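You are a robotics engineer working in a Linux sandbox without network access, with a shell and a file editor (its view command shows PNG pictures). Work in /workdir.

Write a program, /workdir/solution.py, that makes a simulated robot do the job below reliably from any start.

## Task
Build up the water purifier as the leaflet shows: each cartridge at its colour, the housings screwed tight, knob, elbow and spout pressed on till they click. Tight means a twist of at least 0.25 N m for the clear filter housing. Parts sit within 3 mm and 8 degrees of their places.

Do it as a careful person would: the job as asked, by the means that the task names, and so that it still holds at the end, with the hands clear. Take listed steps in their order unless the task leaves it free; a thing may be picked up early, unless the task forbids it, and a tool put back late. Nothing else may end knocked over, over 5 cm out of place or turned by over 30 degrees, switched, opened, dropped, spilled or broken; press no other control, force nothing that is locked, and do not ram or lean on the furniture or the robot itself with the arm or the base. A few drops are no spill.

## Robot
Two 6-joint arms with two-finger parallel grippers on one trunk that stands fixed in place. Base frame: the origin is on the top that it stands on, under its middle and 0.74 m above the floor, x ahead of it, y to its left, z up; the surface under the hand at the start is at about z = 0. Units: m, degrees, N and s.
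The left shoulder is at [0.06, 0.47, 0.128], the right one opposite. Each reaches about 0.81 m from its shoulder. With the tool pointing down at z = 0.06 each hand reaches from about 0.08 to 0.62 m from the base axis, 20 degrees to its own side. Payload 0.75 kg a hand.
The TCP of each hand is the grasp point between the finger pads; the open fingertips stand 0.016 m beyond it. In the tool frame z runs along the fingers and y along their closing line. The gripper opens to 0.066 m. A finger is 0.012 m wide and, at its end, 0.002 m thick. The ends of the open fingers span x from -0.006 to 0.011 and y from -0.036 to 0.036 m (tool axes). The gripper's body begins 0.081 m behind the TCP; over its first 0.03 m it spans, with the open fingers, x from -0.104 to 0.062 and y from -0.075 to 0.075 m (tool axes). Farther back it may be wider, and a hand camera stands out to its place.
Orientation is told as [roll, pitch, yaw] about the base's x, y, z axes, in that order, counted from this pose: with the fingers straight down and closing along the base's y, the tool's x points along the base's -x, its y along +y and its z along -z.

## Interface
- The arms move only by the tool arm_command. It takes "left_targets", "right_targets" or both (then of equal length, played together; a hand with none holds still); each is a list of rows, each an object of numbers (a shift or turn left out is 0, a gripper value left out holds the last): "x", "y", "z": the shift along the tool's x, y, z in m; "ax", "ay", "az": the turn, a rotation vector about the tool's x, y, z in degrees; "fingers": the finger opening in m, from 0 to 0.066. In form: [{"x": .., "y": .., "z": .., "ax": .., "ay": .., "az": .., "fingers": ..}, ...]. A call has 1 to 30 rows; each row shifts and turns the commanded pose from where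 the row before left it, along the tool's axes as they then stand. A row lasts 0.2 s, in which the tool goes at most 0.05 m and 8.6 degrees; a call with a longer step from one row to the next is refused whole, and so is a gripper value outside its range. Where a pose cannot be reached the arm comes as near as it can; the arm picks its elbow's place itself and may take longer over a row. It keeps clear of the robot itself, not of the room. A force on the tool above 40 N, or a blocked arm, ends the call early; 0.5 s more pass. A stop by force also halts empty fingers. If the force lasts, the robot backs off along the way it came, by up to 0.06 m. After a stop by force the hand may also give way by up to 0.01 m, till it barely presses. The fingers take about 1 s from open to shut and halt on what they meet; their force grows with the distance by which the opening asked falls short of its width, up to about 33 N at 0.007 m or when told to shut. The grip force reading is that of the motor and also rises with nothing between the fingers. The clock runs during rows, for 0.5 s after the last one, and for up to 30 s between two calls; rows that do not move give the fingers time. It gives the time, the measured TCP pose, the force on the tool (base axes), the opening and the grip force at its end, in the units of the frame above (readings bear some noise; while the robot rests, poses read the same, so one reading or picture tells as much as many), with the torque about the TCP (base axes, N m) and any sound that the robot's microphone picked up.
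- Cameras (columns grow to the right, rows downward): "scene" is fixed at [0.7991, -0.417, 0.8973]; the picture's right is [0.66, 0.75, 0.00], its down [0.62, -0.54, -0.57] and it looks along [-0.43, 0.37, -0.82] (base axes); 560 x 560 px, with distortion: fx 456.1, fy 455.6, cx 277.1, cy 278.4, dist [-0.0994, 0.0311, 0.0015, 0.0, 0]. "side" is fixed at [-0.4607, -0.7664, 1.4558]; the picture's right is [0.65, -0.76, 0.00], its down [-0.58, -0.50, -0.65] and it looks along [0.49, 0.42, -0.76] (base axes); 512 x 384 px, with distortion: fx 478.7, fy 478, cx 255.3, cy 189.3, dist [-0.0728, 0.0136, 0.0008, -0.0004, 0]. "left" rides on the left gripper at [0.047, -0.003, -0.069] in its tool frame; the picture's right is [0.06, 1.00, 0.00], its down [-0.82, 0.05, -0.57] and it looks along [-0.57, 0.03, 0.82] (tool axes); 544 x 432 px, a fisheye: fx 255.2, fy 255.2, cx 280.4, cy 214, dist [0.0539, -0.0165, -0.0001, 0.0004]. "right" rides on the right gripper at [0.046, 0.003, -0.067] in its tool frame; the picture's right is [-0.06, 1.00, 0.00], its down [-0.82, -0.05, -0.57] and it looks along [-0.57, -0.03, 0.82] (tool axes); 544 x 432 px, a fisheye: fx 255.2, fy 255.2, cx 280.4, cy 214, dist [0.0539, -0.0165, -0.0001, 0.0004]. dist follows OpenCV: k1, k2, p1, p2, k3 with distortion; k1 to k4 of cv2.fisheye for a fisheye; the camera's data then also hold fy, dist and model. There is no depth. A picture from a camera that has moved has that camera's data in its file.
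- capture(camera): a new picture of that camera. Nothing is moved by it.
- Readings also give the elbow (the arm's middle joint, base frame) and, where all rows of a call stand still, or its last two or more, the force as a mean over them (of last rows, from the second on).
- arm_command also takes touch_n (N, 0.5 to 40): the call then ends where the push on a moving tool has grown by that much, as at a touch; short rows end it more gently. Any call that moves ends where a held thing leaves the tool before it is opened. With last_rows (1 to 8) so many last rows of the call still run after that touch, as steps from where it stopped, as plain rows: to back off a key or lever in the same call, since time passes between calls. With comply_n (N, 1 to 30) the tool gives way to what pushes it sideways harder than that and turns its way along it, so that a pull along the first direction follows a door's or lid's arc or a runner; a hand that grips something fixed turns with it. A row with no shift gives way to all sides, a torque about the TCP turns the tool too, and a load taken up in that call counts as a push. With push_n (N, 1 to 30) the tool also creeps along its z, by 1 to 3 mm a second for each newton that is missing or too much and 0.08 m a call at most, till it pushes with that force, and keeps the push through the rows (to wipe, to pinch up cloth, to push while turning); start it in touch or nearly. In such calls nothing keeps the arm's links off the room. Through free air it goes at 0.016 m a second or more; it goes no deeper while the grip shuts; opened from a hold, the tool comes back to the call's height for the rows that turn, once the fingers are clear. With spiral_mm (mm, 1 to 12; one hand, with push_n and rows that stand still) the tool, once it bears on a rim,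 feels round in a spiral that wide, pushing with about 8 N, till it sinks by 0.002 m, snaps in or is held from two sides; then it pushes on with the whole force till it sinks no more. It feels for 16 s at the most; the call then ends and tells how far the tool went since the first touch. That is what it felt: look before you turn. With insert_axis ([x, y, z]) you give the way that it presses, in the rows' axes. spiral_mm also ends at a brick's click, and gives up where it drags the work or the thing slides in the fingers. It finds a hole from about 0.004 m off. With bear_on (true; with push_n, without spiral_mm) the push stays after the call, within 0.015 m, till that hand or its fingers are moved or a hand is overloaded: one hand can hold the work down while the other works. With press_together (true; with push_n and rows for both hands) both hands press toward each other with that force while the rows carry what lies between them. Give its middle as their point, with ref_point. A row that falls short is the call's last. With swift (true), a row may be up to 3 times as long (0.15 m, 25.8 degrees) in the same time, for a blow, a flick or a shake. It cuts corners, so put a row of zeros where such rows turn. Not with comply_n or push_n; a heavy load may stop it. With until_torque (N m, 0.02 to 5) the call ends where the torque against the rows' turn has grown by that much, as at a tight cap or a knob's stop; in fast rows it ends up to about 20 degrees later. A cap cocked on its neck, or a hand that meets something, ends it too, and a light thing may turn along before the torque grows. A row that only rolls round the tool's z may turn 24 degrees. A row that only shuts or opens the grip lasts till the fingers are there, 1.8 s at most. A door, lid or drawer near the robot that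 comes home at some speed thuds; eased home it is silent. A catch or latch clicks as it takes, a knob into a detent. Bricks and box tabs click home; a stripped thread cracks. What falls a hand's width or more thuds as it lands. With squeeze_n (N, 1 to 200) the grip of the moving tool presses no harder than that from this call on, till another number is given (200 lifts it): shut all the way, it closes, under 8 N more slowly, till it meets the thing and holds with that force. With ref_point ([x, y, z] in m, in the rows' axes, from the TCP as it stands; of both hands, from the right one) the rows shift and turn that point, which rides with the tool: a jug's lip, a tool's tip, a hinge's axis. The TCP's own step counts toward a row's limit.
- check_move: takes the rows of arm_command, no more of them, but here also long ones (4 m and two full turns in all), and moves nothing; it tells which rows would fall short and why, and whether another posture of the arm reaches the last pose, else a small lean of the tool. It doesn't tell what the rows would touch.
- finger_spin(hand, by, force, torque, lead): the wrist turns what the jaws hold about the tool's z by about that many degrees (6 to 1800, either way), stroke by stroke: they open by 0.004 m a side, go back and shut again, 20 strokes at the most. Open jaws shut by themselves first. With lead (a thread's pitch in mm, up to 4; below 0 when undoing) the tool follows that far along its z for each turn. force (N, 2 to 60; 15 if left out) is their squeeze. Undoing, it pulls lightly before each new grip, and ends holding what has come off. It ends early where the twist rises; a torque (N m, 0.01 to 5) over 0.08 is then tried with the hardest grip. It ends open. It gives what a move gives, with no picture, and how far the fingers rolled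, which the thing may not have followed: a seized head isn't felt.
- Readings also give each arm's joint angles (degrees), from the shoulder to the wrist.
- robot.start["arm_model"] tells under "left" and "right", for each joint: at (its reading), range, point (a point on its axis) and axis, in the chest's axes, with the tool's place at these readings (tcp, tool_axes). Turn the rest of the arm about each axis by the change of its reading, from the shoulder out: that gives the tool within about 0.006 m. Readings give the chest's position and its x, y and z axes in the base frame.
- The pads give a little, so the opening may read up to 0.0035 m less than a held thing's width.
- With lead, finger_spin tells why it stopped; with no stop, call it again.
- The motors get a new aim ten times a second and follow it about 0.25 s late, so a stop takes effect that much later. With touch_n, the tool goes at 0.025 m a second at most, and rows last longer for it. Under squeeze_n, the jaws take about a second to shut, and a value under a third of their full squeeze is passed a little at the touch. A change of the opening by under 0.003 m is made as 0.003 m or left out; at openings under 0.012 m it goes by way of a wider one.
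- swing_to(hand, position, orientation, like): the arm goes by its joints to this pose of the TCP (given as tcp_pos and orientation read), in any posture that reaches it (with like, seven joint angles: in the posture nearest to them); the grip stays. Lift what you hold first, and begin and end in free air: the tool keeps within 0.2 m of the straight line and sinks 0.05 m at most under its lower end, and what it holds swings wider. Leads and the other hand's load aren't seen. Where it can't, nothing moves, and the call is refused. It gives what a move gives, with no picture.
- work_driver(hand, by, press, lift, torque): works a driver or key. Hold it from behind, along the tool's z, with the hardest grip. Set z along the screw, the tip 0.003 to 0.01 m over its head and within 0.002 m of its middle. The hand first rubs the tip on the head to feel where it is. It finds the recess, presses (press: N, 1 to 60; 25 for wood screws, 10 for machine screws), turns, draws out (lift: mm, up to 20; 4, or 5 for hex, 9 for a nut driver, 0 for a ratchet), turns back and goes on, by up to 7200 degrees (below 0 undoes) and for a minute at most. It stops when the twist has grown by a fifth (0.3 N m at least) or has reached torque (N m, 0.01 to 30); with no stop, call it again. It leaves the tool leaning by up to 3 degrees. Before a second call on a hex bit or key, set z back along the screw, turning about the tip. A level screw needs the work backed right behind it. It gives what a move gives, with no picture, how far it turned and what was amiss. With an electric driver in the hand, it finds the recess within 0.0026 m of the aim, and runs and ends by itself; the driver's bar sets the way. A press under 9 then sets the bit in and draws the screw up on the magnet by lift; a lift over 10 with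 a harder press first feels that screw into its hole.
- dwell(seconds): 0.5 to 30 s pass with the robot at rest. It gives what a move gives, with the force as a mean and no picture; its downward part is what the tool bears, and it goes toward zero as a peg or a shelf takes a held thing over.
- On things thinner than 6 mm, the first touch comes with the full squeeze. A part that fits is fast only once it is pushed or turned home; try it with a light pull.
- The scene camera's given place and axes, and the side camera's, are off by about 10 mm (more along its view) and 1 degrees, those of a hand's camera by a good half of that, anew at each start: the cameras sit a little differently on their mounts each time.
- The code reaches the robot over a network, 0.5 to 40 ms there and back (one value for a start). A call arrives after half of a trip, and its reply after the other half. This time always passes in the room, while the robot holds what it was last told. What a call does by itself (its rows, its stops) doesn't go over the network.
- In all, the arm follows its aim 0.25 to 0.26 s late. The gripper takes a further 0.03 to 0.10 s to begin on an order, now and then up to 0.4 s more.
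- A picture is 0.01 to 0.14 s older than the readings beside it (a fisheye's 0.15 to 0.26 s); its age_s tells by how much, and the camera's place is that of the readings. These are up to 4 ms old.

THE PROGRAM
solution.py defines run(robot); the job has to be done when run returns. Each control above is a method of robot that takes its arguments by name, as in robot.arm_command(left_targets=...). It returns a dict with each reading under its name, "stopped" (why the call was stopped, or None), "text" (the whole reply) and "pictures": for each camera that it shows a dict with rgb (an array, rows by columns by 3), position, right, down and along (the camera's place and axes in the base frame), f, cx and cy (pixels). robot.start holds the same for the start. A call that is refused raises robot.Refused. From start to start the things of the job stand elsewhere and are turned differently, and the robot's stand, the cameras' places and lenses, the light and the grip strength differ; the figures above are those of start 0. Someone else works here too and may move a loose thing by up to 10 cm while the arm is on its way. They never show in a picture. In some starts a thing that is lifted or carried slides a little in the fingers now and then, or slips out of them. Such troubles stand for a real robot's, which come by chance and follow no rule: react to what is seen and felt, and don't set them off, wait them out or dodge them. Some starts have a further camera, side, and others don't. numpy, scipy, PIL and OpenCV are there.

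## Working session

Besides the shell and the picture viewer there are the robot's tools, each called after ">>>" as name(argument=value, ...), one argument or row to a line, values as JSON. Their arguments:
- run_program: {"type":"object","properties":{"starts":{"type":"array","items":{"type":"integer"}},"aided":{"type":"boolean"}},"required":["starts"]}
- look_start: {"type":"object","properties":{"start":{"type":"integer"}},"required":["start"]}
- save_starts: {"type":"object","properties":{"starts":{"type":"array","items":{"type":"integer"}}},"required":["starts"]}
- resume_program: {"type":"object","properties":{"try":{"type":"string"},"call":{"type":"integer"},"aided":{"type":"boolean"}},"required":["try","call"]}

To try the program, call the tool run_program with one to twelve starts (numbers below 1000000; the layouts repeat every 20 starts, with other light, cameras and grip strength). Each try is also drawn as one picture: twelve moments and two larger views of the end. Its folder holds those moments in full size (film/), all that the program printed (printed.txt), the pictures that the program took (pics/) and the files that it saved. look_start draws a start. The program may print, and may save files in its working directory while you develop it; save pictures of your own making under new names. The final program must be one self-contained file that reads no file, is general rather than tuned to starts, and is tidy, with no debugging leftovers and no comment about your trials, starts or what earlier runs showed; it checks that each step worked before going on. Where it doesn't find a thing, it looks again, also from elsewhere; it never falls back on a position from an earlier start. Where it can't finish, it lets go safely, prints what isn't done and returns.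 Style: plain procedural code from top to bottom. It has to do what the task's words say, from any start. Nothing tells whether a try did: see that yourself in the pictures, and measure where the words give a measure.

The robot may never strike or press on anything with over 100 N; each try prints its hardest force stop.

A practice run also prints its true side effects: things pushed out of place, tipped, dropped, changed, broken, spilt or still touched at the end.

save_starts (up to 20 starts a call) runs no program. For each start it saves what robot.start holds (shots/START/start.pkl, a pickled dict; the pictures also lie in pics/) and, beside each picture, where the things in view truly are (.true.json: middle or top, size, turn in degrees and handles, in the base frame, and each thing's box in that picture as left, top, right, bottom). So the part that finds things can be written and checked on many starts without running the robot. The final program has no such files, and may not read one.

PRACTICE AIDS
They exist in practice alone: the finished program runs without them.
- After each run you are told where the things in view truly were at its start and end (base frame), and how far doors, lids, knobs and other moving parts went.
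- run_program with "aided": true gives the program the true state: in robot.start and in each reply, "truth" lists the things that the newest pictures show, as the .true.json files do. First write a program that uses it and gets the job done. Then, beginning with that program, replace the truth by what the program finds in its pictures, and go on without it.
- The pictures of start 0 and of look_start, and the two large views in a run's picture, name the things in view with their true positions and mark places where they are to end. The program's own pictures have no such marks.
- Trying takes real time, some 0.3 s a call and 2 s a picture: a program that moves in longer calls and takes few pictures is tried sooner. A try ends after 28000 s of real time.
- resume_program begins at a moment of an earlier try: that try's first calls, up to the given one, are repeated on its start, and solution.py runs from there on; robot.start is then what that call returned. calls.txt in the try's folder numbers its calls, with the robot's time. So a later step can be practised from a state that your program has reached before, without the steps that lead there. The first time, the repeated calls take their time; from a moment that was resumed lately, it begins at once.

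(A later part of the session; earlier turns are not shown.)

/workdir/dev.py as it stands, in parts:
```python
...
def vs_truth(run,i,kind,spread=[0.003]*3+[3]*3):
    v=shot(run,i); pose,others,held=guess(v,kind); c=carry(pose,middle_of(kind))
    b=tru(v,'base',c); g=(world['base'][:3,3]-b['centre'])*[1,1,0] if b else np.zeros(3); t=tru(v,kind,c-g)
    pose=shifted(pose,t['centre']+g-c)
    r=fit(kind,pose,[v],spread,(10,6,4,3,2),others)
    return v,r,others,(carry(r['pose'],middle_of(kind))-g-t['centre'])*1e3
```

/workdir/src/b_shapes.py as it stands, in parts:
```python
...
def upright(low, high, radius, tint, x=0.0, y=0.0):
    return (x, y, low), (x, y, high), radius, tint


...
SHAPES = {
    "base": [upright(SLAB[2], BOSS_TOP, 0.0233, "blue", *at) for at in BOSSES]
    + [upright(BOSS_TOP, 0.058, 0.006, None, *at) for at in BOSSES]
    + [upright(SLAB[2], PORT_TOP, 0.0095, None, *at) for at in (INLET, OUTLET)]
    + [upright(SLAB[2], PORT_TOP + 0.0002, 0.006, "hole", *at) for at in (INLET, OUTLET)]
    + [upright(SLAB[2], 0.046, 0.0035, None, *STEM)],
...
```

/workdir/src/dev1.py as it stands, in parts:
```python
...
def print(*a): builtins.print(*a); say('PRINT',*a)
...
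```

View /workdir/tmp/a.png

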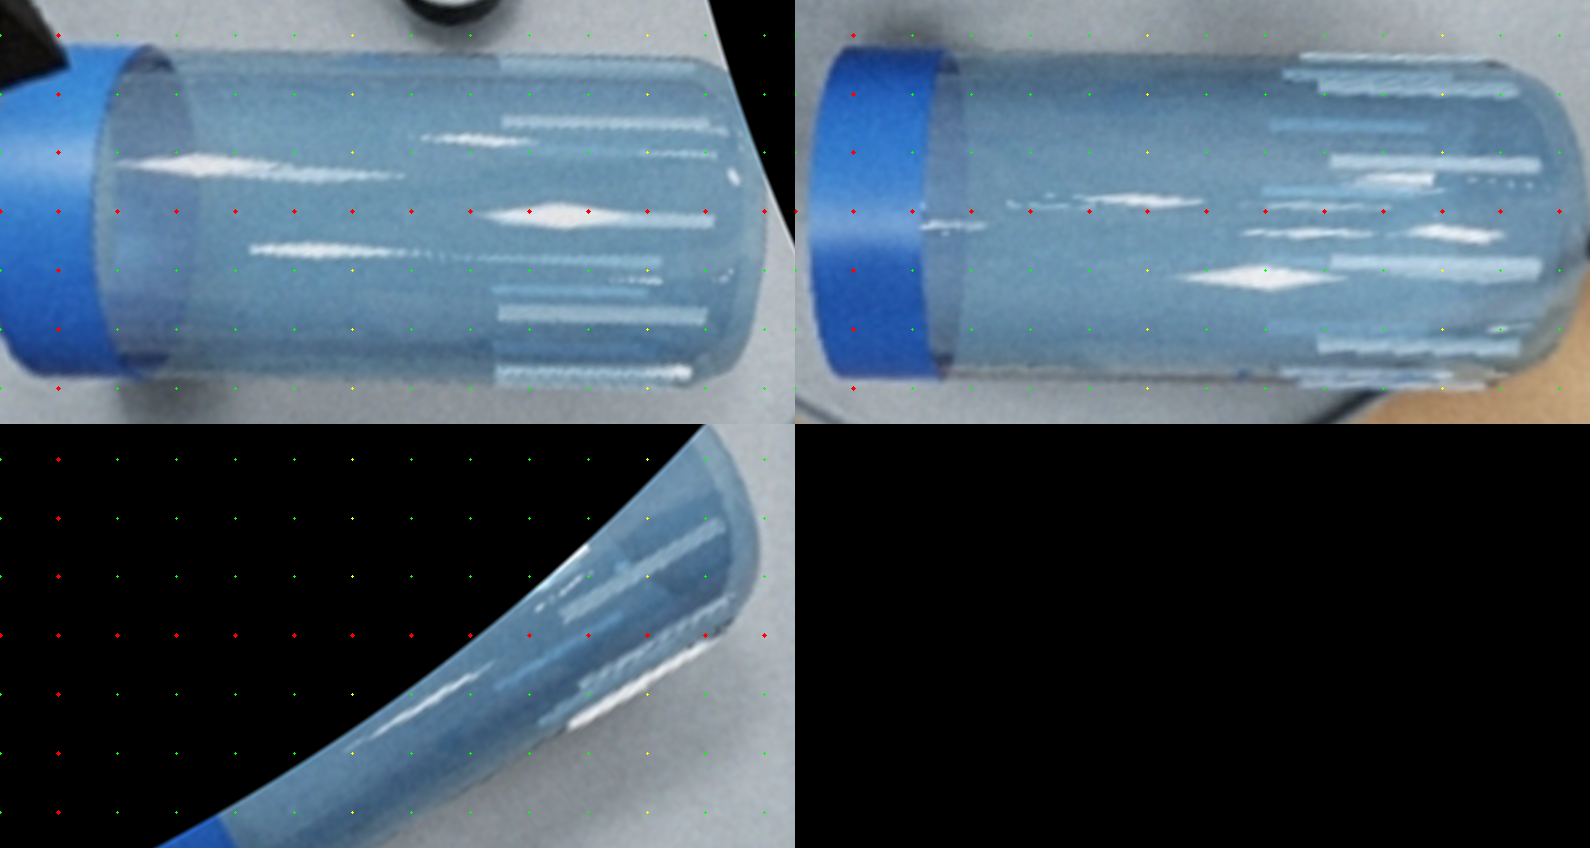

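```bash
cd /workdir && cat > t27.py <<'EOF'
exec(open('dev.py').read())
run='runs/025_start45'
ids=(8,9,10,11,12,15,16,17,19,20,21)
for prof in ([(.114,.0265)],[(.106,.027),(.111,.025),(.114,.02)],[(.106,.0265),(.111,.025),(.114,.02)],[(.106,.027),(.114,.021)],[(.108,.027),(.114,.021)],[(.105,.027),(.110,.0245),(.114,.018)],[(.104,.0273),(.110,.025),(.114,.02)]):
    z=[.0155]+[p[0] for p in prof]
    SHAPES['housing']=[upright(0, 0.0155, 0.028, "blue")]+[upright(a,b,r,'clear') for a,(b,r) in zip(z,prof)]; out=[]
    for i in ids:
        v,f,o,e=vs_truth(run,i,'housing',[.003]*3+[2]*3); out.append([f['share'],*e])
    out=np.array(out); print(prof,out.mean(0),np.sqrt((out[:,1:]**2).mean(0)),'\n',np.round(out[:,0],2),'\n',np.round(out[:,3],1))
EOF
python3 t27.py
```

```text
[(0.114, 0.0265)] [ 0.631  0.011 -0.225 -2.136] [0.958 1.132 2.241] 
 [0.58 0.67 0.38 0.33 0.92 0.84 0.58 0.53 0.98 0.6  0.53] 
 [-2.5 -2.2 -0.6 -2.  -3.  -1.9 -1.2 -2.7 -2.3 -2.4 -2.8]
[(0.106, 0.027), (0.111, 0.025), (0.114, 0.02)] [ 0.697 -0.317 -0.578  1.356] [0.554 1.231 1.569] 
 [0.63 0.72 0.49 0.89 0.86 0.6  0.67 0.67 0.92 0.59 0.63] 
 [ 1.   1.7  0.4  1.3  0.8 -0.4  2.   2.   2.4  1.9  1.7]
[(0.106, 0.0265), (0.111, 0.025), (0.114, 0.02)] [ 0.657 -0.469 -0.427  1.743] [0.614 1.338 2.033] 
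 [0.56 0.65 0.49 0.81 0.9  0.6  0.63 0.63 0.76 0.53 0.65] 
 [ 1.2  1.2  1.1 -0.4  1.2  0.9  2.8  3.2  2.6  2.6  2.7]
[(0.106, 0.027), (0.114, 0.021)] [ 0.665 -0.458 -0.407  1.599] [0.693 1.086 2.019] 
 [0.64 0.63 0.45 0.83 0.94 0.68 0.6  0.53 0.91 0.57 0.55] 
 [-0.2  1.   0.7  1.2  2.4 -0.7  2.4  3.2  2.3  2.2  3.1]
[(0.108, 0.027), (0.114, 0.021)] [ 0.671 -0.428 -0.387  0.744] [0.698 0.929 1.342] 
 [0.68 0.66 0.38 0.96 0.96 0.62 0.62 0.54 0.94 0.54 0.49] 
 [-0.2  1.  -0.3  0.7  1.6 -1.7  2.5  1.2  0.6  2.   0.8]
[(0.105, 0.027), (0.11, 0.0245), (0.114, 0.018)] [ 0.698 -0.478 -0.553  2.469] [0.744 1.395 2.737] 
 [0.61 0.68 0.53 0.82 0.91 0.7  0.66 0.65 0.91 0.57 0.65] 
 [ 2.   3.   0.8  2.9  2.5 -0.4  3.2  3.3  3.5  3.3  3.2]
[(0.104, 0.0273), (0.11, 0.025), (0.114, 0.02)] [ 0.717 -0.365 -0.575  1.702] [0.565 1.196 2.067] 
 [0.63 0.69 0.52 0.85 0.88 0.68 0.67 0.71 0.95 0.63 0.67] 
 [ 0.8  2.4  0.1  2.1  1.4 -1.   2.5  2.5  2.9  2.5  2.4]
```

```bash
cd /workdir && wc -l src/*.py && cat src/a_arm.py src/b_shapes.py
```

```text
   310 src/a_arm.py
   110 src/b_shapes.py
   319 src/c_eye.py
   197 src/d_find.py
    42 src/dev0.py
   114 src/dev1.py
   258 src/e_room.py
    10 src/exp_head.py
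   135 src/f_plan.py
   157 src/g_base.py
   385 src/h_job.py
  2037 total
"""Builds up the three-stage water purifier in the order of its leaflet."""
import contextlib
import functools
import itertools

import cv2
import numpy as np
from scipy.optimize import least_squares

HANDS = ("left", "right")
UP = np.array([0.0, 0.0, 1.0])
FINGERS_DOWN = np.diag([-1.0, 1.0, -1.0])
WIDE_OPEN, FINGERTIP = 0.066, 0.016

# What the program knows while it runs: the robot, its last reply, the arms' calibration and aims, the things found.
world = {}


class Trouble(Exception):
    """A step did not go as planned."""


# ---------------------------------------------------------------- frames

def spin(vector):
    """Rotation matrix of a rotation vector in degrees."""
    return cv2.Rodrigues(np.radians(np.asarray(vector, float)))[0]


def spin_of(axes):
    """Rotation vector in degrees of a rotation matrix."""
    return np.degrees(cv2.Rodrigues(np.ascontiguousarray(axes))[0].ravel())


def about_y(angle):
    return spin([0, angle, 0])


def about_z(angle):
    return spin([0, 0, angle])


def frame(position=(0, 0, 0), axes=None):
    pose = np.eye(4)
    pose[:3, 3] = position
    if axes is not None:
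        pose[:3, :3] = axes
    return pose


def invert(pose):
    return frame(-pose[:3, :3].T @ pose[:3, 3], pose[:3, :3].T)


def carry(pose, points):
    return np.asarray(points, float) @ pose[:3, :3].T + pose[:3, 3]


def shifted(pose, shift):
    return frame(pose[:3, 3] + shift, pose[:3, :3])


def flat_pose(x, y, yaw, z=0.0):
    return frame([x, y, z], about_z(yaw))


def blend(start, end, share):
    turn = spin_of(start[:3, :3].T @ end[:3, :3])
    return frame(start[:3, 3] + share * (end[:3, 3] - start[:3, 3]), start[:3, :3] @ spin(share * turn))


def length(vectors):
    return np.linalg.norm(vectors, axis=-1)


def unit(vectors):
    return vectors / (length(vectors)[..., None] + 1e-12)


def bearing(vector):
    return np.degrees(np.arctan2(vector[1], vector[0]))


def angle_between(a, b):
    return np.degrees(np.arctan2(length(np.cross(a, b)), np.dot(a, b)))


def wrap(angle):
    return (angle + 180) % 360 - 180


# ---------------------------------------------------------------- the arms

SHOULDER = {"left": np.array([0.06, 0.47, 0.128]), "right": np.array([0.06, -0.47, 0.128])}
UPPER_ARM, FOREARM, HAND = np.array([0.0596, 0.0, 0.3]), 0.3, 0.2
JOINT_LOW, JOINT_HIGH = np.array([-130, -95, 14, -150, 14, -168]), np.array([130, 66, 165, 150, 122, 168])
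STIFFNESS = np.array([43, 265, 227, 10.4, 37, 10.4])       # N m per radian
FRICTION = np.array([0.15, 0.5, 0.42, 0.15, 0.22, 0.18])   # degrees by which a moving joint trails its aim

# An arm's calibration: joint offsets, shift and lean of its foot, shift and turn of its camera (degrees and m).
OFFSETS, FOOT_SHIFT, FOOT_LEAN, EYE_SHIFT, EYE_TURN = slice(0, 6), slice(6, 9), slice(9, 11), slice(11, 14), slice(14, 17)
CALIBRATION_SPREAD = np.array([2, .3, .3, 4, 2, 1.5, .004, .004, .002, .25, .25, .004, .004, .004, .5, .5, .5])


def nominal_pose(hand, q):
    upper = about_z(q[0]) @ about_y(q[1])
    fore = upper @ about_y(q[2])
    axes = fore @ about_z(q[3]) @ about_y(q[4]) @ about_z(q[5])
    return frame(SHOULDER[hand] + upper @ UPPER_ARM + FOREARM * fore[:, 2] + HAND * axes[:, 2], axes)


def nominal_joints(hand, pose):
    wrist = pose[:3, 3] - HAND * pose[:3, 2] - SHOULDER[hand]
    upper = length(UPPER_ARM)
    span = min(length(wrist), upper + FOREARM - 1e-6)
    if not 0.05 < length(wrist) < span + 0.002:
        return None
    crook = np.degrees(np.arctan2(UPPER_ARM[0], UPPER_ARM[2]))
    lean = np.degrees(np.arctan2(length(wrist[:2]), wrist[2])
                      - np.arccos((upper ** 2 + span ** 2 - FOREARM ** 2) / (2 * upper * span)))
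    bend = np.degrees(np.arccos((span ** 2 - upper ** 2 - FOREARM ** 2) / (2 * upper * FOREARM)))
    m = (about_z(bearing(wrist)) @ about_y(lean + bend)).T @ pose[:3, :3]
    hand_angles = np.arctan2([m[1, 2], np.hypot(m[0, 2], m[1, 2]), m[2, 1]], [m[0, 2], m[2, 2], -m[2, 0]])
    return np.array([bearing(wrist), lean - crook, bend + crook, *np.degrees(hand_angles)])


def foot_pose(hand, calibration):
    lean = spin([*calibration[FOOT_LEAN], 0])
    return frame(SHOULDER[hand] + calibration[FOOT_SHIFT] - lean @ SHOULDER[hand], lean)


def pose_at(hand, q):
    """The true pose of the tool at true joint angles."""
    return foot_pose(hand, world["calibration"][hand]) @ nominal_pose(hand, q)


def joints_for(hand, pose):
    """True joint angles for a true pose of the tool, or None."""
    return nominal_joints(hand, invert(foot_pose(hand, world["calibration"][hand])) @ pose)


def easy_joints(hand, pose):
    """As joints_for, but only well inside the joints' ranges."""
    q = joints_for(hand, pose)
    return q if q is not None and np.all(q > JOINT_LOW) and np.all(q < JOINT_HIGH) and q[2] > 27 else None


def read_pose(hand):
    roll, pitch, yaw = world["reply"][hand + "_orientation"]
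    return frame(world["reply"][hand + "_tcp_pos"], about_z(yaw) @ about_y(pitch) @ spin([roll, 0, 0]) @ FINGERS_DOWN)


def read_joints(hand):
    return nominal_joints(hand, read_pose(hand))


def joints(hand):
    return read_joints(hand) + world["calibration"][hand][OFFSETS]


def tool(hand):
    return pose_at(hand, joints(hand))


def finger_gap(hand):
    return world["reply"][hand + "_finger_gap"]


def sag(q):
    """By how much the joints' aims must be raised against the arm's weight."""
    upper, fore, hand = np.sin(np.radians([q[1] + 11.3, q[1] + q[2], q[1] + q[2] + q[4] * np.cos(np.radians(q[3]))]))
    return np.array([0, -0.8 * upper - 0.6 * fore - 0.15 * hand, -0.45 * fore - 0.15 * hand, 0, -0.15 * hand, 0])


def motor_angles(hand, q):
    return q - world["calibration"][hand][OFFSETS] + sag(q)


def leaning(hand, point, tilt=0.0, roll=0.0, swerve=0.0):
    """Tool axes that point down and by tilt away from the shoulder."""
    return about_z(bearing(point - SHOULDER[hand]) + swerve) @ about_y(-tilt) @ about_z(roll) @ FINGERS_DOWN


# ---------------------------------------------------------------- moving

def call(name, **arguments):
    """One call of the robot. It keeps the reply and what was heard."""
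    reply = getattr(world["robot"], name)(**arguments)
    world["reply"] = reply
    if reply.get("heard"):
        world["heard"].append(str(reply["heard"]))
    return reply


def aim_where_it_is(hand):
    world["aim"][hand] = joints(hand) - sag(joints(hand))


def swing(hand, q):
    """Goes by the joints to these angles."""
    motors = motor_angles(hand, q)
    pose = nominal_pose(hand, motors)
    m = pose[:3, :3] @ FINGERS_DOWN
    angles = np.degrees([np.arctan2(m[2, 1], m[2, 2]), -np.arcsin(np.clip(m[2, 0], -1, 1)), np.arctan2(m[1, 0], m[0, 0])])
    like = np.insert(motors * ([-1, 1, 1, -1, 1, -1] if hand == "left" else 1), 2, 0)
    try:
        reply = call("swing_to", hand=hand, position=pose[:3, 3].tolist(), orientation=angles.tolist(), like=like.tolist())
    except world["robot"].Refused:
        return play({hand: [q]})
    world["aim"][hand] = q
    if reply["stopped"]:
        aim_where_it_is(hand)
        raise Trouble(reply["stopped"])


def command(rows, **options):
    """Plays rows for one or both hands. A stop that was not asked for is a trouble."""
    reply = call("arm_command", **{hand + "_targets": own for hand, own in rows.items()}, **options)
    if reply["stopped"] or "push_n" in options:
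        for hand in rows:
            aim_where_it_is(hand)
    if reply["stopped"] and not options:
        raise Trouble(reply["stopped"])
    return reply


def rows_through(hand, aims):
    poses = [nominal_pose(hand, motor_angles(hand, q)) for q in aims]
    steps = [invert(before) @ after for before, after in zip(poses, poses[1:])]
    return np.array([[*step[:3, 3], *spin_of(step[:3, :3])] for step in steps])


def play(paths, pace=0.03, **options):
    """Leads the aims of one or both arms through lists of joint angles, in rows no longer than the pace."""
    aims, total = {hand: [world["aim"][hand]] for hand in paths}, 0
    for goals in zip(*paths.values()):
        steps = [rows_through(hand, [aims[hand][-1], goal])[0] for hand, goal in zip(paths, goals)]
        count = 1 + int(max(max(length(step[:3]) / pace, length(step[3:]) / 6.5) for step in steps))
        total += count
        for hand, goal in zip(paths, goals):
            aims[hand] += list(np.linspace(aims[hand][-1], goal, count + 1)[1:])
    for first in range(0, total, 30):
        rows = {hand: [dict(zip(("x", "y", "z", "ax", "ay", "az"), row))
                       for row in rows_through(hand, own[first:first + 31]).tolist()] for hand, own in aims.items()}
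        world["aim"].update({hand: own[min(first + 30, total)] for hand, own in aims.items()})
        if command(rows, **options)["stopped"]:
            return


def joints_near(hand, pose, near):
    """Joint angles for a pose, without a full turn of a joint from the near ones."""
    q = joints_for(hand, pose)
    if q is None:
        raise Trouble(f"the {hand} hand does not reach there")
    return near + wrap(q - near)


def glide(goals, pace=0.02):
    """Takes one or both hands along straight lines. The aims run ahead by the joints' friction."""
    starts = {hand: tool(hand) for hand in goals}
    steps = [invert(starts[hand]) @ goal for hand, goal in goals.items()]
    count = 1 + int(max(max(length(step[:3, 3]) / pace, length(spin_of(step[:3, :3])) / 5) for step in steps))
    paths = {hand: [] for hand in goals}
    for hand, goal in goals.items():
        q = joints(hand)
        lead = np.clip(world["aim"][hand] - q, -FRICTION, FRICTION)
        for share in np.arange(1, count + 1) / count:
            before, q = q, joints_near(hand, blend(starts[hand], goal, share), q)
            lead = np.where(np.abs(q - before) > 0.03, np.sign(q - before) * FRICTION, lead / 2)
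            paths[hand].append(q + lead)
    play(paths)


def settle(hand, goal, point=(0, 0, 0), tolerance=0.0007, tries=4):
    """Nudges the joints till this point of the tool is where the goal has it."""
    wanted = joints_near(hand, goal, joints(hand))
    for _ in range(tries):
        if length((carry(tool(hand), point) - carry(goal, point)) * [1, 1, 0.5]) < tolerance:
            return
        q = joints(hand)
        way, missing = np.sign(wanted - q), np.abs(wanted - q)
        lead = np.clip(world["aim"][hand] - q, -2 * FRICTION - 0.3, 2 * FRICTION + 0.3)
        push = np.maximum(FRICTION + missing, way * lead + np.maximum(0.7 * missing, 0.04))
        rest = np.clip(lead, -0.6 * FRICTION, 0.6 * FRICTION)
        play({hand: [q + np.where(missing > [0.04, 0.04, 0.04, 0.12, 0.12, 0.3], way * push, rest)]})


def relax(*hands):
    """Takes the strain out of arms that press on something or hold something fixed. A stop does so too."""
    with contextlib.suppress(Trouble):
        play({hand: [joints(hand)] for hand in hands})


def grip(opening, *hands):
    for _ in range(3):
        with contextlib.suppress(Trouble):
            return command({hand: [{"fingers": float(np.clip(opening, 0, WIDE_OPEN))}] for hand in hands})
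    raise Trouble("the fingers are blocked")


def bear_down(hand, goal, point, force):
    """Strains the joints so that this point of the tool pushes straight down, on the plumb line that the goal gives it.

    The allowance for friction fades toward the force limit; a stop at that limit merely ends the push."""
    level = carry(tool(hand), point)[2] - carry(goal, point)[2]
    q = joints_near(hand, shifted(goal, level * UP), joints(hand))
    arms = np.array([carry(pose_at(hand, q + turn) - pose_at(hand, q), point)[2] for turn in np.degrees(1e-4) * np.eye(6)]) / 1e-4
    friction = FRICTION * np.tanh(force * arms / 0.2) * np.clip((34 - force) / 18, 0, 1)
    with contextlib.suppress(Trouble):
        play({hand: [q - np.degrees(force * arms / STIFFNESS) - friction]}, 0.004)


# ---------------------------------------------------------------- shapes
# Every thing is a list of cylinders (start, end, radius, tint) in its own frame, z up as it is fitted.

def upright(low, high, radius, tint, x=0.0, y=0.0):
    return (x, y, low), (x, y, high), radius, tint


def tube(points, radius, tint):
    return [(tuple(a), tuple(b), radius, tint) for a, b in zip(points, points[1:])]


def circle(radius, count, first=0, last=360):
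    angles = np.radians(np.linspace(first, last, count))
    return radius * np.stack([np.cos(angles), np.sin(angles), 0 * angles], 1)


SLAB = np.array([0.135, 0.066, 0.030])     # half length, half width and height of the purifier's base
BOSSES = [(-0.088, 0.028), (0.0, 0.028), (0.088, 0.028)]
BOSS_TOP = 0.0435
INLET, STEM, OUTLET = (-0.112, -0.044), (0.0, -0.044), (0.112, -0.044)
PORT_TOP, PLUG_SEAT = 0.043, 0.029

RING_RADIUS, RING_WALL = 0.026, 0.0022
CARTRIDGES = ("white", "black", "orange")

SHAPES = {
    "base": [upright(SLAB[2], BOSS_TOP, 0.0233, "blue", *at) for at in BOSSES]
    + [upright(BOSS_TOP, 0.058, 0.006, None, *at) for at in BOSSES]
    + [upright(SLAB[2], PORT_TOP, 0.0095, None, *at) for at in (INLET, OUTLET)]
    + [upright(SLAB[2], PORT_TOP + 0.0002, 0.006, "hole", *at) for at in (INLET, OUTLET)]
    + [upright(SLAB[2], 0.046, 0.0035, None, *STEM)],
    "ring": tube(circle(RING_RADIUS * 1.0086, 25), RING_WALL, "red"),
    "stopper": [upright(0, 0.008, 0.0065, "blue"), upright(0.008, 0.016, 0.016, "blue"), upright(0.016, 0.018, 0.014, "blue")],
    "housing": [upright(0, 0.016, 0.028, "blue"), upright(0.016, 0.114, 0.0265, "clear")],
    "knob": [upright(0, 0.019, 0.014, "black")],
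    "elbow": [upright(0, 0.014, 0.005, "blue"), upright(0.014, 0.036, 0.009, "blue"),
              ((0, 0, 0.0275), (0, -0.025, 0.0275), 0.0063, "blue"), ((0, -0.025, 0.0275), (0, -0.028, 0.0275), 0.006, None)],
    "spout": [upright(0, 0.014, 0.005, None), upright(0.014, 0.027, 0.009, None), upright(0.027, 0.028, 0.009, "flange"),
              upright(0.028, 0.101, 0.0045, "steel")]
    + tube(circle(0.0245, 7, 0, 180)[:, [2, 0, 1]] + [0, -0.0245, 0.101], 0.0045, "steel"),
    "holder": [upright(0, 0.014, 0.011, "black"), upright(0.001, 0.0142, 0.0055, "hole")],
}
for colour in CARTRIDGES:
    SHAPES[colour] = [upright(0, 0.085, 0.0191, colour), upright(-0.0002, 0.0852, 0.0063, "hole")]

# The parts by which these things show best from above while they stand.
TELLTALES = {"housing": [upright(0.06, 0.114, 0.0265, "clear")],
             "spout": [upright(0, 0.013, 0.012, "black"), upright(0.026, 0.029, 0.008, "flange"),
                       ((0, -0.008, 0.128), (0, -0.041, 0.128), 0.003, "steel")]}

# How things rest when they are loose: their turn from upright, their origin's height, the bearings to try, how likely it is.
STANDING, ON_SIDE, ON_HEAD = np.eye(3), about_y(90), about_y(180)
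POSTURES = {
    "ring": [(STANDING, 0.0095, 1, 1), (STANDING, 0.002, 1, 1), (STANDING, 0.03, 1, 0.7), (STANDING, 0.042, 1, 0.7)],
    "stopper": [(STANDING, 0, 1, 1), (about_y(37), 0.004, 8, 0.9), (ON_SIDE, 0.016, 8, 0.7), (ON_HEAD, 0.018, 1, 0.4)],
    "housing": [(STANDING, 0, 1, 1), (ON_SIDE, 0.028, 24, 0.7), (ON_HEAD, 0.114, 1, 0.7)],
    "knob": [(STANDING, 0, 1, 1), (ON_SIDE, 0.014, 8, 0.7)],
    "elbow": [(STANDING, 0, 12, 1), (ON_SIDE, 0.009, 12, 1), (ON_SIDE.T, 0.009, 12, 1)],
    "spout": [(STANDING, 0.007, 24, 1), (ON_SIDE, 0.007, 36, 0.5), (ON_SIDE.T, 0.007, 36, 0.5)],
    "holder": [(STANDING, 0, 1, 1)],
    **{colour: [(STANDING, 0, 1, 1), (ON_SIDE, 0.019, 24, 0.7)] for colour in CARTRIDGES},
}
RESTING = {"ring": POSTURES["ring"][1:2], "stopper": POSTURES["stopper"][::2], "elbow": POSTURES["elbow"][1:],
           "spout": POSTURES["spout"][1:], **{kind: POSTURES[kind][:2] for kind in ("housing", "knob", *CARTRIDGES)}}
LEAST_SHARE = {"spout": 0.4, "housing": 0.45, "stopper": 0.5}    # of its outline that a thing must show; most must show more


def shape_of(kind):
    """The base's shape includes what has been fitted to it."""
    return SHAPES[kind] + world["fitted"] if kind == "base" else SHAPES[kind]


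def middle_of(kind):
    ends = np.reshape([c[:2] for c in SHAPES[kind]], (-1, 3))
    return (ends.min(0) + ends.max(0)) / 2


def solids(shape, pose):
    """The cylinders of a shape at a pose, as arrays."""
    start, end = carry(pose, [c[0] for c in shape]), carry(pose, [c[1] for c in shape])
    return {"start": start, "axis": unit(end - start), "length": length(end - start),
            "radius": np.array([c[2] for c in shape]), "tint": np.array([str(c[3]) for c in shape], object)}


def joined(groups):
    return {key: np.concatenate([group[key] for group in groups]) for key in groups[0]}


def ray_hits(origin, rays, group):
    """For each ray and cylinder the distance at which the ray enters it, or infinity."""
    away = origin - group["start"]
    height, slope = np.sum(away * group["axis"], 1), rays @ group["axis"].T
    a = np.maximum(1 - slope ** 2, 1e-9)
    b = rays @ away.T - height * slope
    square = b * b - a * (np.sum(away ** 2, 1) - height ** 2 - group["radius"] ** 2)
    root, slope = np.sqrt(np.maximum(square, 0)), np.where(np.abs(slope) < 1e-9, 1e-9, slope)
    first, second = -height / slope, (group["length"] - height) / slope
    enter = np.maximum((-b - root) / a, np.minimum(first, second))
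    leave = np.minimum((-b + root) / a, np.maximum(first, second))
    return np.where((square > 0) & (enter < leave) & (leave > 0), enter, np.inf)


def distances(points, group):
    """For each point and cylinder how far the point is outside it; below zero it is inside."""
    height = points @ group["axis"].T - np.sum(group["start"] * group["axis"], 1)
    square = np.sum(points ** 2, 1)[:, None] - 2 * points @ group["start"].T + np.sum(group["start"] ** 2, 1) - height ** 2
    beside, beyond = np.sqrt(np.maximum(square, 0)) - group["radius"], np.maximum(-height, height - group["length"])
    return np.minimum(np.maximum(beside, beyond), 0) + np.hypot(np.maximum(beside, 0), np.maximum(beyond, 0))
```

```bash
cd /workdir && cat src/h_job.py
```

```text
# ---------------------------------------------------------------- picking up and putting down

def pick(thing, leg):
    hand, grasp, kind = leg["hand"], leg["grasp"], thing["kind"]
    give_way_to(hand)
    grip(opening_for(grasp), hand)
    hover = max(0.035, extent(thing)[1] - carry(leg["before"], grasp["point"])[2] + 0.025)
    travel(hand, shifted(leg["before"] @ grasp["pose"], hover * UP))
    found = fit(kind, leg["before"], [look(hand)], [0.002, 0.002, 0.0007, 1, 1, 2], (6, 4, 2, 2), all_but(thing))
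    if found["share"] < 0.55 * thing["share"]:
        raise Trouble("it is no longer where it was seen")
    goal = found["pose"] @ grasp["pose"]
    glide({hand: shifted(goal, (hover - 0.012) * UP)})
    settle(hand, shifted(goal, (hover - 0.012) * UP), tolerance=0.0015, tries=2)
    glide({hand: goal}, 0.008)
    settle(hand, goal, tolerance=0.001, tries=3)
    if kind == "ring" and not thing["racked"]:
        glide({hand: shifted(goal, -0.003 * UP)})
    in_hand = invert(tool(hand)) @ found["pose"]
    grip(0, hand)
    closing, point = in_hand[:3, :3] @ grasp["pose"][:3, 1], carry(in_hand, grasp["point"])
    squaring = unit(np.cross(closing, [0, 1, 0])) * angle_between(closing, np.array([0, 1, 0]))
    world["held"][hand] = {"kind": kind, "grasp": grasp, "resting": True, "failures": thing.get("failures", 0),
                           "in_hand": nudged(in_hand, np.array([0, -point[1], 0, *squaring]), point)}
    forget(thing)
    check_hold(hand)
    rise(hand, 0.03)
    world["held"][hand]["resting"] = False


def still_held(hand):
    width = world["held"][hand]["grasp"]["width"]
    return -min(0.0045, 0.55 * width) < finger_gap(hand) - width < 0.0025


def check_hold(hand):
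    if not still_held(hand):
        raise Trouble("it is not between the fingers as it should be")


def load_of(hand):
    load = world["held"][hand]
    return {"kind": load["kind"], "pose": tool(hand) @ load["in_hand"], "merit": 1.0, "failures": load["failures"]}


def refit_load(hand, view):
    """Sees how the held thing sits in the fingers now; it may have slid."""
    load, pose, others = load_of(hand), tool(hand), all_but(None)
    ring = load["kind"] == "ring"
    spread = [0.002, 0.001, 0.002, 5, 5, 3] if ring else [0.002, 0.0007, 0.002, 1, 3, 1]
    found = [fit(load["kind"], shifted(load["pose"], -slide * UP), [view], spread, (13, 8, 5, 3, 2), others, pose[:3, :3])
             for slide in ([0] if ring else [0, 0.005, 0.01])]
    best = found[int(np.argmax([result["share"] - 0.03 * number for number, result in enumerate(found)]))]
    if best["share"] > 0.5 and best["support"] > 12:
        world["held"][hand]["in_hand"] = invert(pose) @ best["pose"]


def foot_of(hand):
    """The held thing's origin, in the tool's frame."""
    return world["held"][hand]["in_hand"][:3, 3]


def line_up(leg):
    """Brings the held thing to just above its place. Gives the tool's pose for that place."""
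    hand, load, place = leg["hand"], world["held"][leg["hand"]], leg["after"]
    seat = invert(world["base"]) @ place
    travel(hand, shifted(place @ invert(load["in_hand"]), (leg["entry"] + 0.022) * UP))
    for number in range(4):
        view = look(hand)
        check_hold(hand)
        refit_load(hand, view)
        if leg["on_base"]:
            place = refit_base(view, solids_of([load_of(hand)])) @ seat
        goal = place @ invert(load["in_hand"])
        above = shifted(goal, (leg["entry"] + 0.005) * UP)
        missing = length(carry(above, foot_of(hand)) - carry(tool(hand), foot_of(hand)))
        if missing > 0.003:
            glide({hand: above}, 0.008)
        settle(hand, above, foot_of(hand))
        if missing < 0.003 or not leg["on_base"]:
            break
    return goal


def height_over(hand, goal):
    return (carry(tool(hand), foot_of(hand)) - carry(goal, foot_of(hand)))[2]


def lower(leg):
    """Lowers the held thing into its place; where it catches on a rim, it feels round for the way in."""
    hand = leg["hand"]
    for _ in range(3):
        goal = line_up(leg)
        if leg["entry"] > 0.03:
            glide({hand: shifted(goal, 0.007 * UP)}, 0.012)
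            settle(hand, shifted(goal, 0.007 * UP), foot_of(hand))
        glide({hand: shifted(goal, -0.001 * UP)}, 0.004)
        if height_over(hand, goal) > 0.005:
            relax(hand)
            command({hand: [{}, {}]}, push_n=8, spiral_mm=4, insert_axis=(-tool(hand)[2, :3]).tolist())
        check_hold(hand)
        if height_over(hand, goal) < 0.005:
            world["held"][hand]["resting"] = True
            return goal
        rise(hand, leg["entry"] + 0.01 - min(height_over(hand, goal), leg["entry"]))
    raise Trouble("it does not go into its place")


def release(hand):
    """Opens the fingers and lifts them clear. Gives the thing as it should now lie."""
    thing, opening = load_of(hand), max(opening_for(world["held"][hand]["grasp"]) - 0.003, finger_gap(hand) + 0.007)
    del world["held"][hand]
    world["things"].append(thing)
    relax(hand)
    grip(opening, hand)
    rise(hand, max(0.03, extent(thing)[1] + 0.015 - carry(tool(hand), hand_points(hand))[:, 2].min()))
    return thing


def put_aside(hand):
    """Sets the held thing down on a bare spot, turned as it is."""
    spot = min(free_spots(obstacles()), key=lambda spot: length(spot - SHOULDER[hand]))
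    load, turn = load_of(hand), bearing(spot - SHOULDER[hand]) - bearing(tool(hand)[:3, 3] - SHOULDER[hand])
    foot = np.append(centre_of(load)[:2], min(extent(load)[0], carry(tool(hand), hand_points(hand))[:, 2].min()))
    goal = frame(spot + 0.002 * UP, about_z(turn)) @ shifted(tool(hand), -foot)
    travel(hand, shifted(goal, 0.03 * UP))
    glide({hand: goal}, 0.006)


def let_go(hand):
    """Leaves the hand empty and clear, whatever state it is in."""
    load = world["held"].get(hand)
    with contextlib.suppress(Trouble):
        if load and not load["resting"] and still_held(hand):
            rise(hand, 0.02)
            put_aside(hand)
    with contextlib.suppress(Trouble):
        if load:
            dropped = not load["resting"] and not still_held(hand)
            thing = release(hand)
            if dropped:
                thing["pose"] = shifted(thing["pose"], (floor_under(centre_of(thing)) - extent(thing)[0]) * UP)
        else:
            relax(hand)
            if world["reply"][hand + "_finger_force"] > 10 and finger_gap(hand) > 0.002:
                grip(finger_gap(hand) + 0.012, hand)
            rise(hand, 0.04)


def fetch(thing, seats, entry):
    """Picks a thing up, so held that it can go to one of the seats; on the way it may be put down and taken anew."""
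    for _ in range(4):
        thing["failures"] = thing.get("failures", 0) + 1
        leg = plan(thing, {"poses": [world["base"] @ seat for seat in seats], "entry": entry, "on_base": True})
        pick(thing, leg)
        if leg["final"]:
            return leg
        lower(leg)
        release(leg["hand"]).update(failures=thing["failures"] - 1, merit=2.0)
        thing = locate(thing["kind"])
    raise Trouble("it cannot be taken the right way round")


# ---------------------------------------------------------------- fitting the parts

PITCH, THREAD, TIGHT = 0.003, 0.010, 0.42    # of a housing: pitch and length of its thread, and the twist at which it is left
SNAPS = ("knob", "elbow", "spout")
PUSHES = (7, 13, 18, 24, 30, 35)

# How far over its seat a part comes to rest before it is pressed or screwed home, and how long its way in is.
OFFERS = {"ring": (0, 0.018), "stopper": (0.0055, 0.004), "housing": (THREAD, 0.097),
          **dict.fromkeys(CARTRIDGES, (0, 0.0135)), **dict.fromkeys(SNAPS, (0.002, 0.012))}


def set_ring(ring, seat):
    """The ring is offered aslant, hooked behind the boss, drawn toward the fingers and let fall."""
    wall = np.array([0, -RING_RADIUS, 0])
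    offer = frame(wall + [0, 0.003, BOSS_TOP + 0.0055 - seat[2, 3]], spin([-10, 0, 0])) @ frame(-wall)
    leg = fetch(ring, [pose @ offer for pose in turns_of(seat)], OFFERS["ring"][1])
    hand, goal = leg["hand"], line_up(leg)
    glide({hand: goal}, 0.004)
    settle(hand, goal, foot_of(hand), tries=2)
    world["held"][hand]["resting"] = True
    glide({hand: shifted(goal, -0.005 * leg["after"][:3, 1] * [1, 1, 0])}, 0.002)
    return hand, release(hand)


def clicked():
    return any(word in sound for sound in world["heard"] for word in ("snap", "click"))


def set_part(thing, seat):
    """Sets a part into its place; one that snaps on is pressed ever harder till it clicks."""
    kind = thing["kind"]
    offer = shifted(seat, OFFERS[kind][0] * UP)
    leg = fetch(thing, turns_of(offer) if kind in ROUND else [offer], OFFERS[kind][1])
    world["heard"].clear()
    hand, goal = leg["hand"], lower(leg)
    for force in PUSHES if kind in SNAPS else PUSHES[:2] if kind == "stopper" else ():
        if not clicked():
            bear_down(hand, goal, foot_of(hand), force)
    thing = release(hand)
    thing["loose"] = kind in SNAPS and not clicked()
    if thing["loose"]:
        raise Trouble("it did not click")
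    return hand, thing


def push_home(stopper, seat):
    """Pushes a stopper into its cartridge with the shut fingers."""
    top, tips = carry(world["base"] @ seat, [0, 0, 0.018]), np.array([0.004, 0, FINGERTIP])
    hand = nearest_hand(top)
    slants = [leaning(hand, top, tilt, roll) for tilt in (0, 10, 20, 30) for roll in range(-150, 151, 30)]
    poses = [frame(top - axes @ tips, axes) for axes in slants]
    cost, number = easiest(hand, [shifted(pose, 0.004 * UP) for pose in poses], 0, 0.03, obstacles(stopper))
    if not np.isfinite(cost):
        raise Trouble("no hand reaches it from above")
    goal = poses[number]
    give_way_to(hand)
    grip(0, hand)
    travel(hand, shifted(goal, 0.02 * UP))
    glide({hand: shifted(goal, 0.01 * UP)})
    settle(hand, shifted(goal, 0.01 * UP), tips, 0.0015, 2)
    glide({hand: goal}, 0.004)
    for force in PUSHES[1:]:
        bear_down(hand, goal, tips, force)
        if force > 20 and (carry(tool(hand), tips) - top)[2] < 0.0015:
            break
    relax(hand)
    rise(hand, 0.035)
    grip(WIDE_OPEN, hand)
    return hand


def screw_tight(housing, seat):
    """Turns a housing down from above, stroke by stroke, slowly toward the end, till the wrist feels it tight."""
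    hand, tight = nearest_hand(centre_of(housing)), False
    turned = 360 * max(0, THREAD + seat[2, 3] - housing["pose"][2, 3] - 0.001) / PITCH
    give_way_to(hand)
    grip(WIDE_OPEN, hand)
    for stroke in range(7):
        point = carry(world["base"] @ seat, [0, 0, 0.096 + max(0, THREAD - PITCH * turned / 360)])
        if stroke == 0:
            travel(hand, frame(point + 0.042 * UP, leaning(hand, point, 0, 150)))
            axis = (refit_base(look(hand), solids_of([housing])) @ seat)[:2, 3]
        start = frame([*axis, point[2]], leaning(hand, point, 0, 150))
        if stroke == 0:
            settle(hand, shifted(start, 0.04 * UP), tolerance=0.0015, tries=2)
            glide({hand: start}, 0.008)
        else:
            swing(hand, joints_for(hand, start))
        settle(hand, start, tolerance=0.001, tries=3)
        grip(0, hand)
        if abs(finger_gap(hand) - 0.055) > 0.004:
            raise Trouble("the fingers have missed the housing")
        rate, first = 6 if turned < 750 else 2, joints(hand)[5]
        for _ in range(300 // (25 * rate)):
            tight = bool(command({hand: [{"az": rate, "z": 1.2 * PITCH * rate / 360}] * 25}, until_torque=0.3)["stopped"])
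            if tight:
                break
        for _ in range(14 if tight else 0):
            tight = command({hand: [{"az": 1.0}]})[hand + "_wrist_torque"][2] > TIGHT
            if tight:
                break
        turned += wrap(joints(hand)[5] - first - 150) + 150
        swing(hand, joints(hand))
        grip(WIDE_OPEN, hand)
        if tight:
            rise(hand, 0.05)
            return hand
    raise Trouble("the housing does not get tight")


def sits_in(kind, pose, seat, higher=0.0):
    """Whether a part sits in its seat, or by up to so much higher."""
    off = invert(seat) @ pose
    shift = carry(off, middle_of(kind)) - middle_of(kind)
    turn = angle_between(off[:3, 2], UP) if kind in ROUND else length(spin_of(off[:3, :3]))
    return length(shift - np.clip(shift[2], 0, higher) * UP) < 0.003 and turn < 7.5


def confirm(hand, thing, seat):
    """Looks whether a part sits in its seat: first from where the hand is, in doubt from two more sides."""
    kind, view = thing["kind"], look(hand)
    thing["pose"] = world["base"] @ seat
    thing["pose"] = refit_base(view, solids_of([thing])) @ seat
    found = fit(kind, thing["pose"], [view], [0.002, 0.002, 0.003, 3, 3, 5], (8, 5, 3, 2), all_but(thing))
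    if found["share"] > LEAST_SHARE.get(kind, 0.6) and sits_in(kind, found["pose"], thing["pose"]):
        return
    if not (examine(thing) and sits_in(kind, thing["pose"], world["base"] @ seat)):
        raise Trouble("it does not sit right")


def build_on(name, kind, seat):
    """Fits one part. Where a try goes wrong, the next goes on from how things lie then."""
    world.update(begun=kind, searches=0)
    for _ in range(ATTEMPTS):
        try:
            thing = locate(kind)
            hand = nearest_hand(centre_of(thing))
            if thing.get("loose", kind in SNAPS) or not sits_in(kind, thing["pose"], world["base"] @ seat, OFFERS[kind][0]):
                hand, thing = (set_ring if kind == "ring" else set_part)(thing, seat)
            if kind in ("stopper", "housing"):
                hand = (push_home if kind == "stopper" else screw_tight)(thing, seat)
            confirm(hand, thing, seat)
            forget(thing)
            world["wanted"][kind] -= 1
            world["fitted"] += [(*carry(seat, ends), radius, tint if kind == "housing" else None)
                                for *ends, radius, tint in (FLAT_RING if kind == "ring" else SHAPES[kind])]
            return
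        except Trouble as trouble:
            print(f"{name}: {trouble}")
            for hand in HANDS:
                if np.abs(joints(hand) - parking(hand)).max() > 3:
                    let_go(hand)
            with contextlib.suppress(Trouble):
                seek_base()
    raise Trouble("it could not be fitted")


# ---------------------------------------------------------------- the job

ATTEMPTS = 7


def steps(colours):
    """The leaflet's steps: name, kind of part and its seat on the base."""
    def on_bosses(name, kinds, height):
        return [(f"{name} {number + 1}", kind, frame([*boss, height])) for number, (kind, boss) in enumerate(zip(kinds, BOSSES))]

    return (on_bosses("sealing ring", ["ring"] * 3, 0.0322) + on_bosses("cartridge", colours, 0.0445)
            + on_bosses("stopper", ["stopper"] * 3, 0.1213) + on_bosses("housing", ["housing"] * 3, 0.034)
            + [("knob", "knob", frame([*STEM, 0.034])), ("elbow", "elbow", frame([*INLET, PLUG_SEAT])),
               ("spout", "spout", frame([*OUTLET, PLUG_SEAT]))])


def begin(robot):
    world.clear()
    world.update(robot=robot, reply=robot.start, calibration={hand: np.zeros(len(CALIBRATION_SPREAD)) for hand in HANDS},
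                 heard=[], held={}, things=[], fitted=[], decoys=[], sightings=[], stands=[], begun=None,
                 base=flat_pose(0.35, 0, 0), leaflet=(0.5, 0),
                 wanted={**dict.fromkeys(POSTURES, 1), "ring": 3, "stopper": 3, "housing": 3})
    world["mount"] = {hand: mount_of(hand, robot.start["pictures"][hand]) for hand in HANDS}
    world["aim"] = {hand: joints(hand) for hand in HANDS}
    for hand in sorted(HANDS, key=lambda hand: -abs(tool(hand)[1, 3])):
        swing(hand, aloft(hand, joints(hand), CRUISE + 0.03))
        swing(hand, parking(hand))


def prepare():
    """Finds the base, calibrates the arms on it, brings it within reach and finds the parts. Gives the labels' colours."""
    for _ in range(3):
        try:
            world["base"], views = find_base_anywhere()
            world["leaflet"] = find_leaflet(views)
            calibrate_on_base(10)
            world["leaflet"] = find_leaflet(views)
            search(views)
            bring_base()
            views = calibrate_on_base(4) + survey(0)
            search(views[8:])
            colours = read_labels(views)
            if colours:
                return colours
        except Trouble as trouble:
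            print("getting ready:", trouble)
    raise Trouble("the base could not be set up")


def run(robot):
    to_do = steps(CARTRIDGES)
    try:
        begin(robot)
        to_do = steps(prepare())
        while to_do:
            build_on(*to_do[0])
            to_do.pop(0)
    except Trouble as trouble:
        print("Stopped:", trouble)
    for hand in HANDS:
        with contextlib.suppress(Trouble):
            park(hand)
    print("Not done: " + ", ".join(name for name, _, _ in to_do) if to_do else "The purifier is built up.")
```

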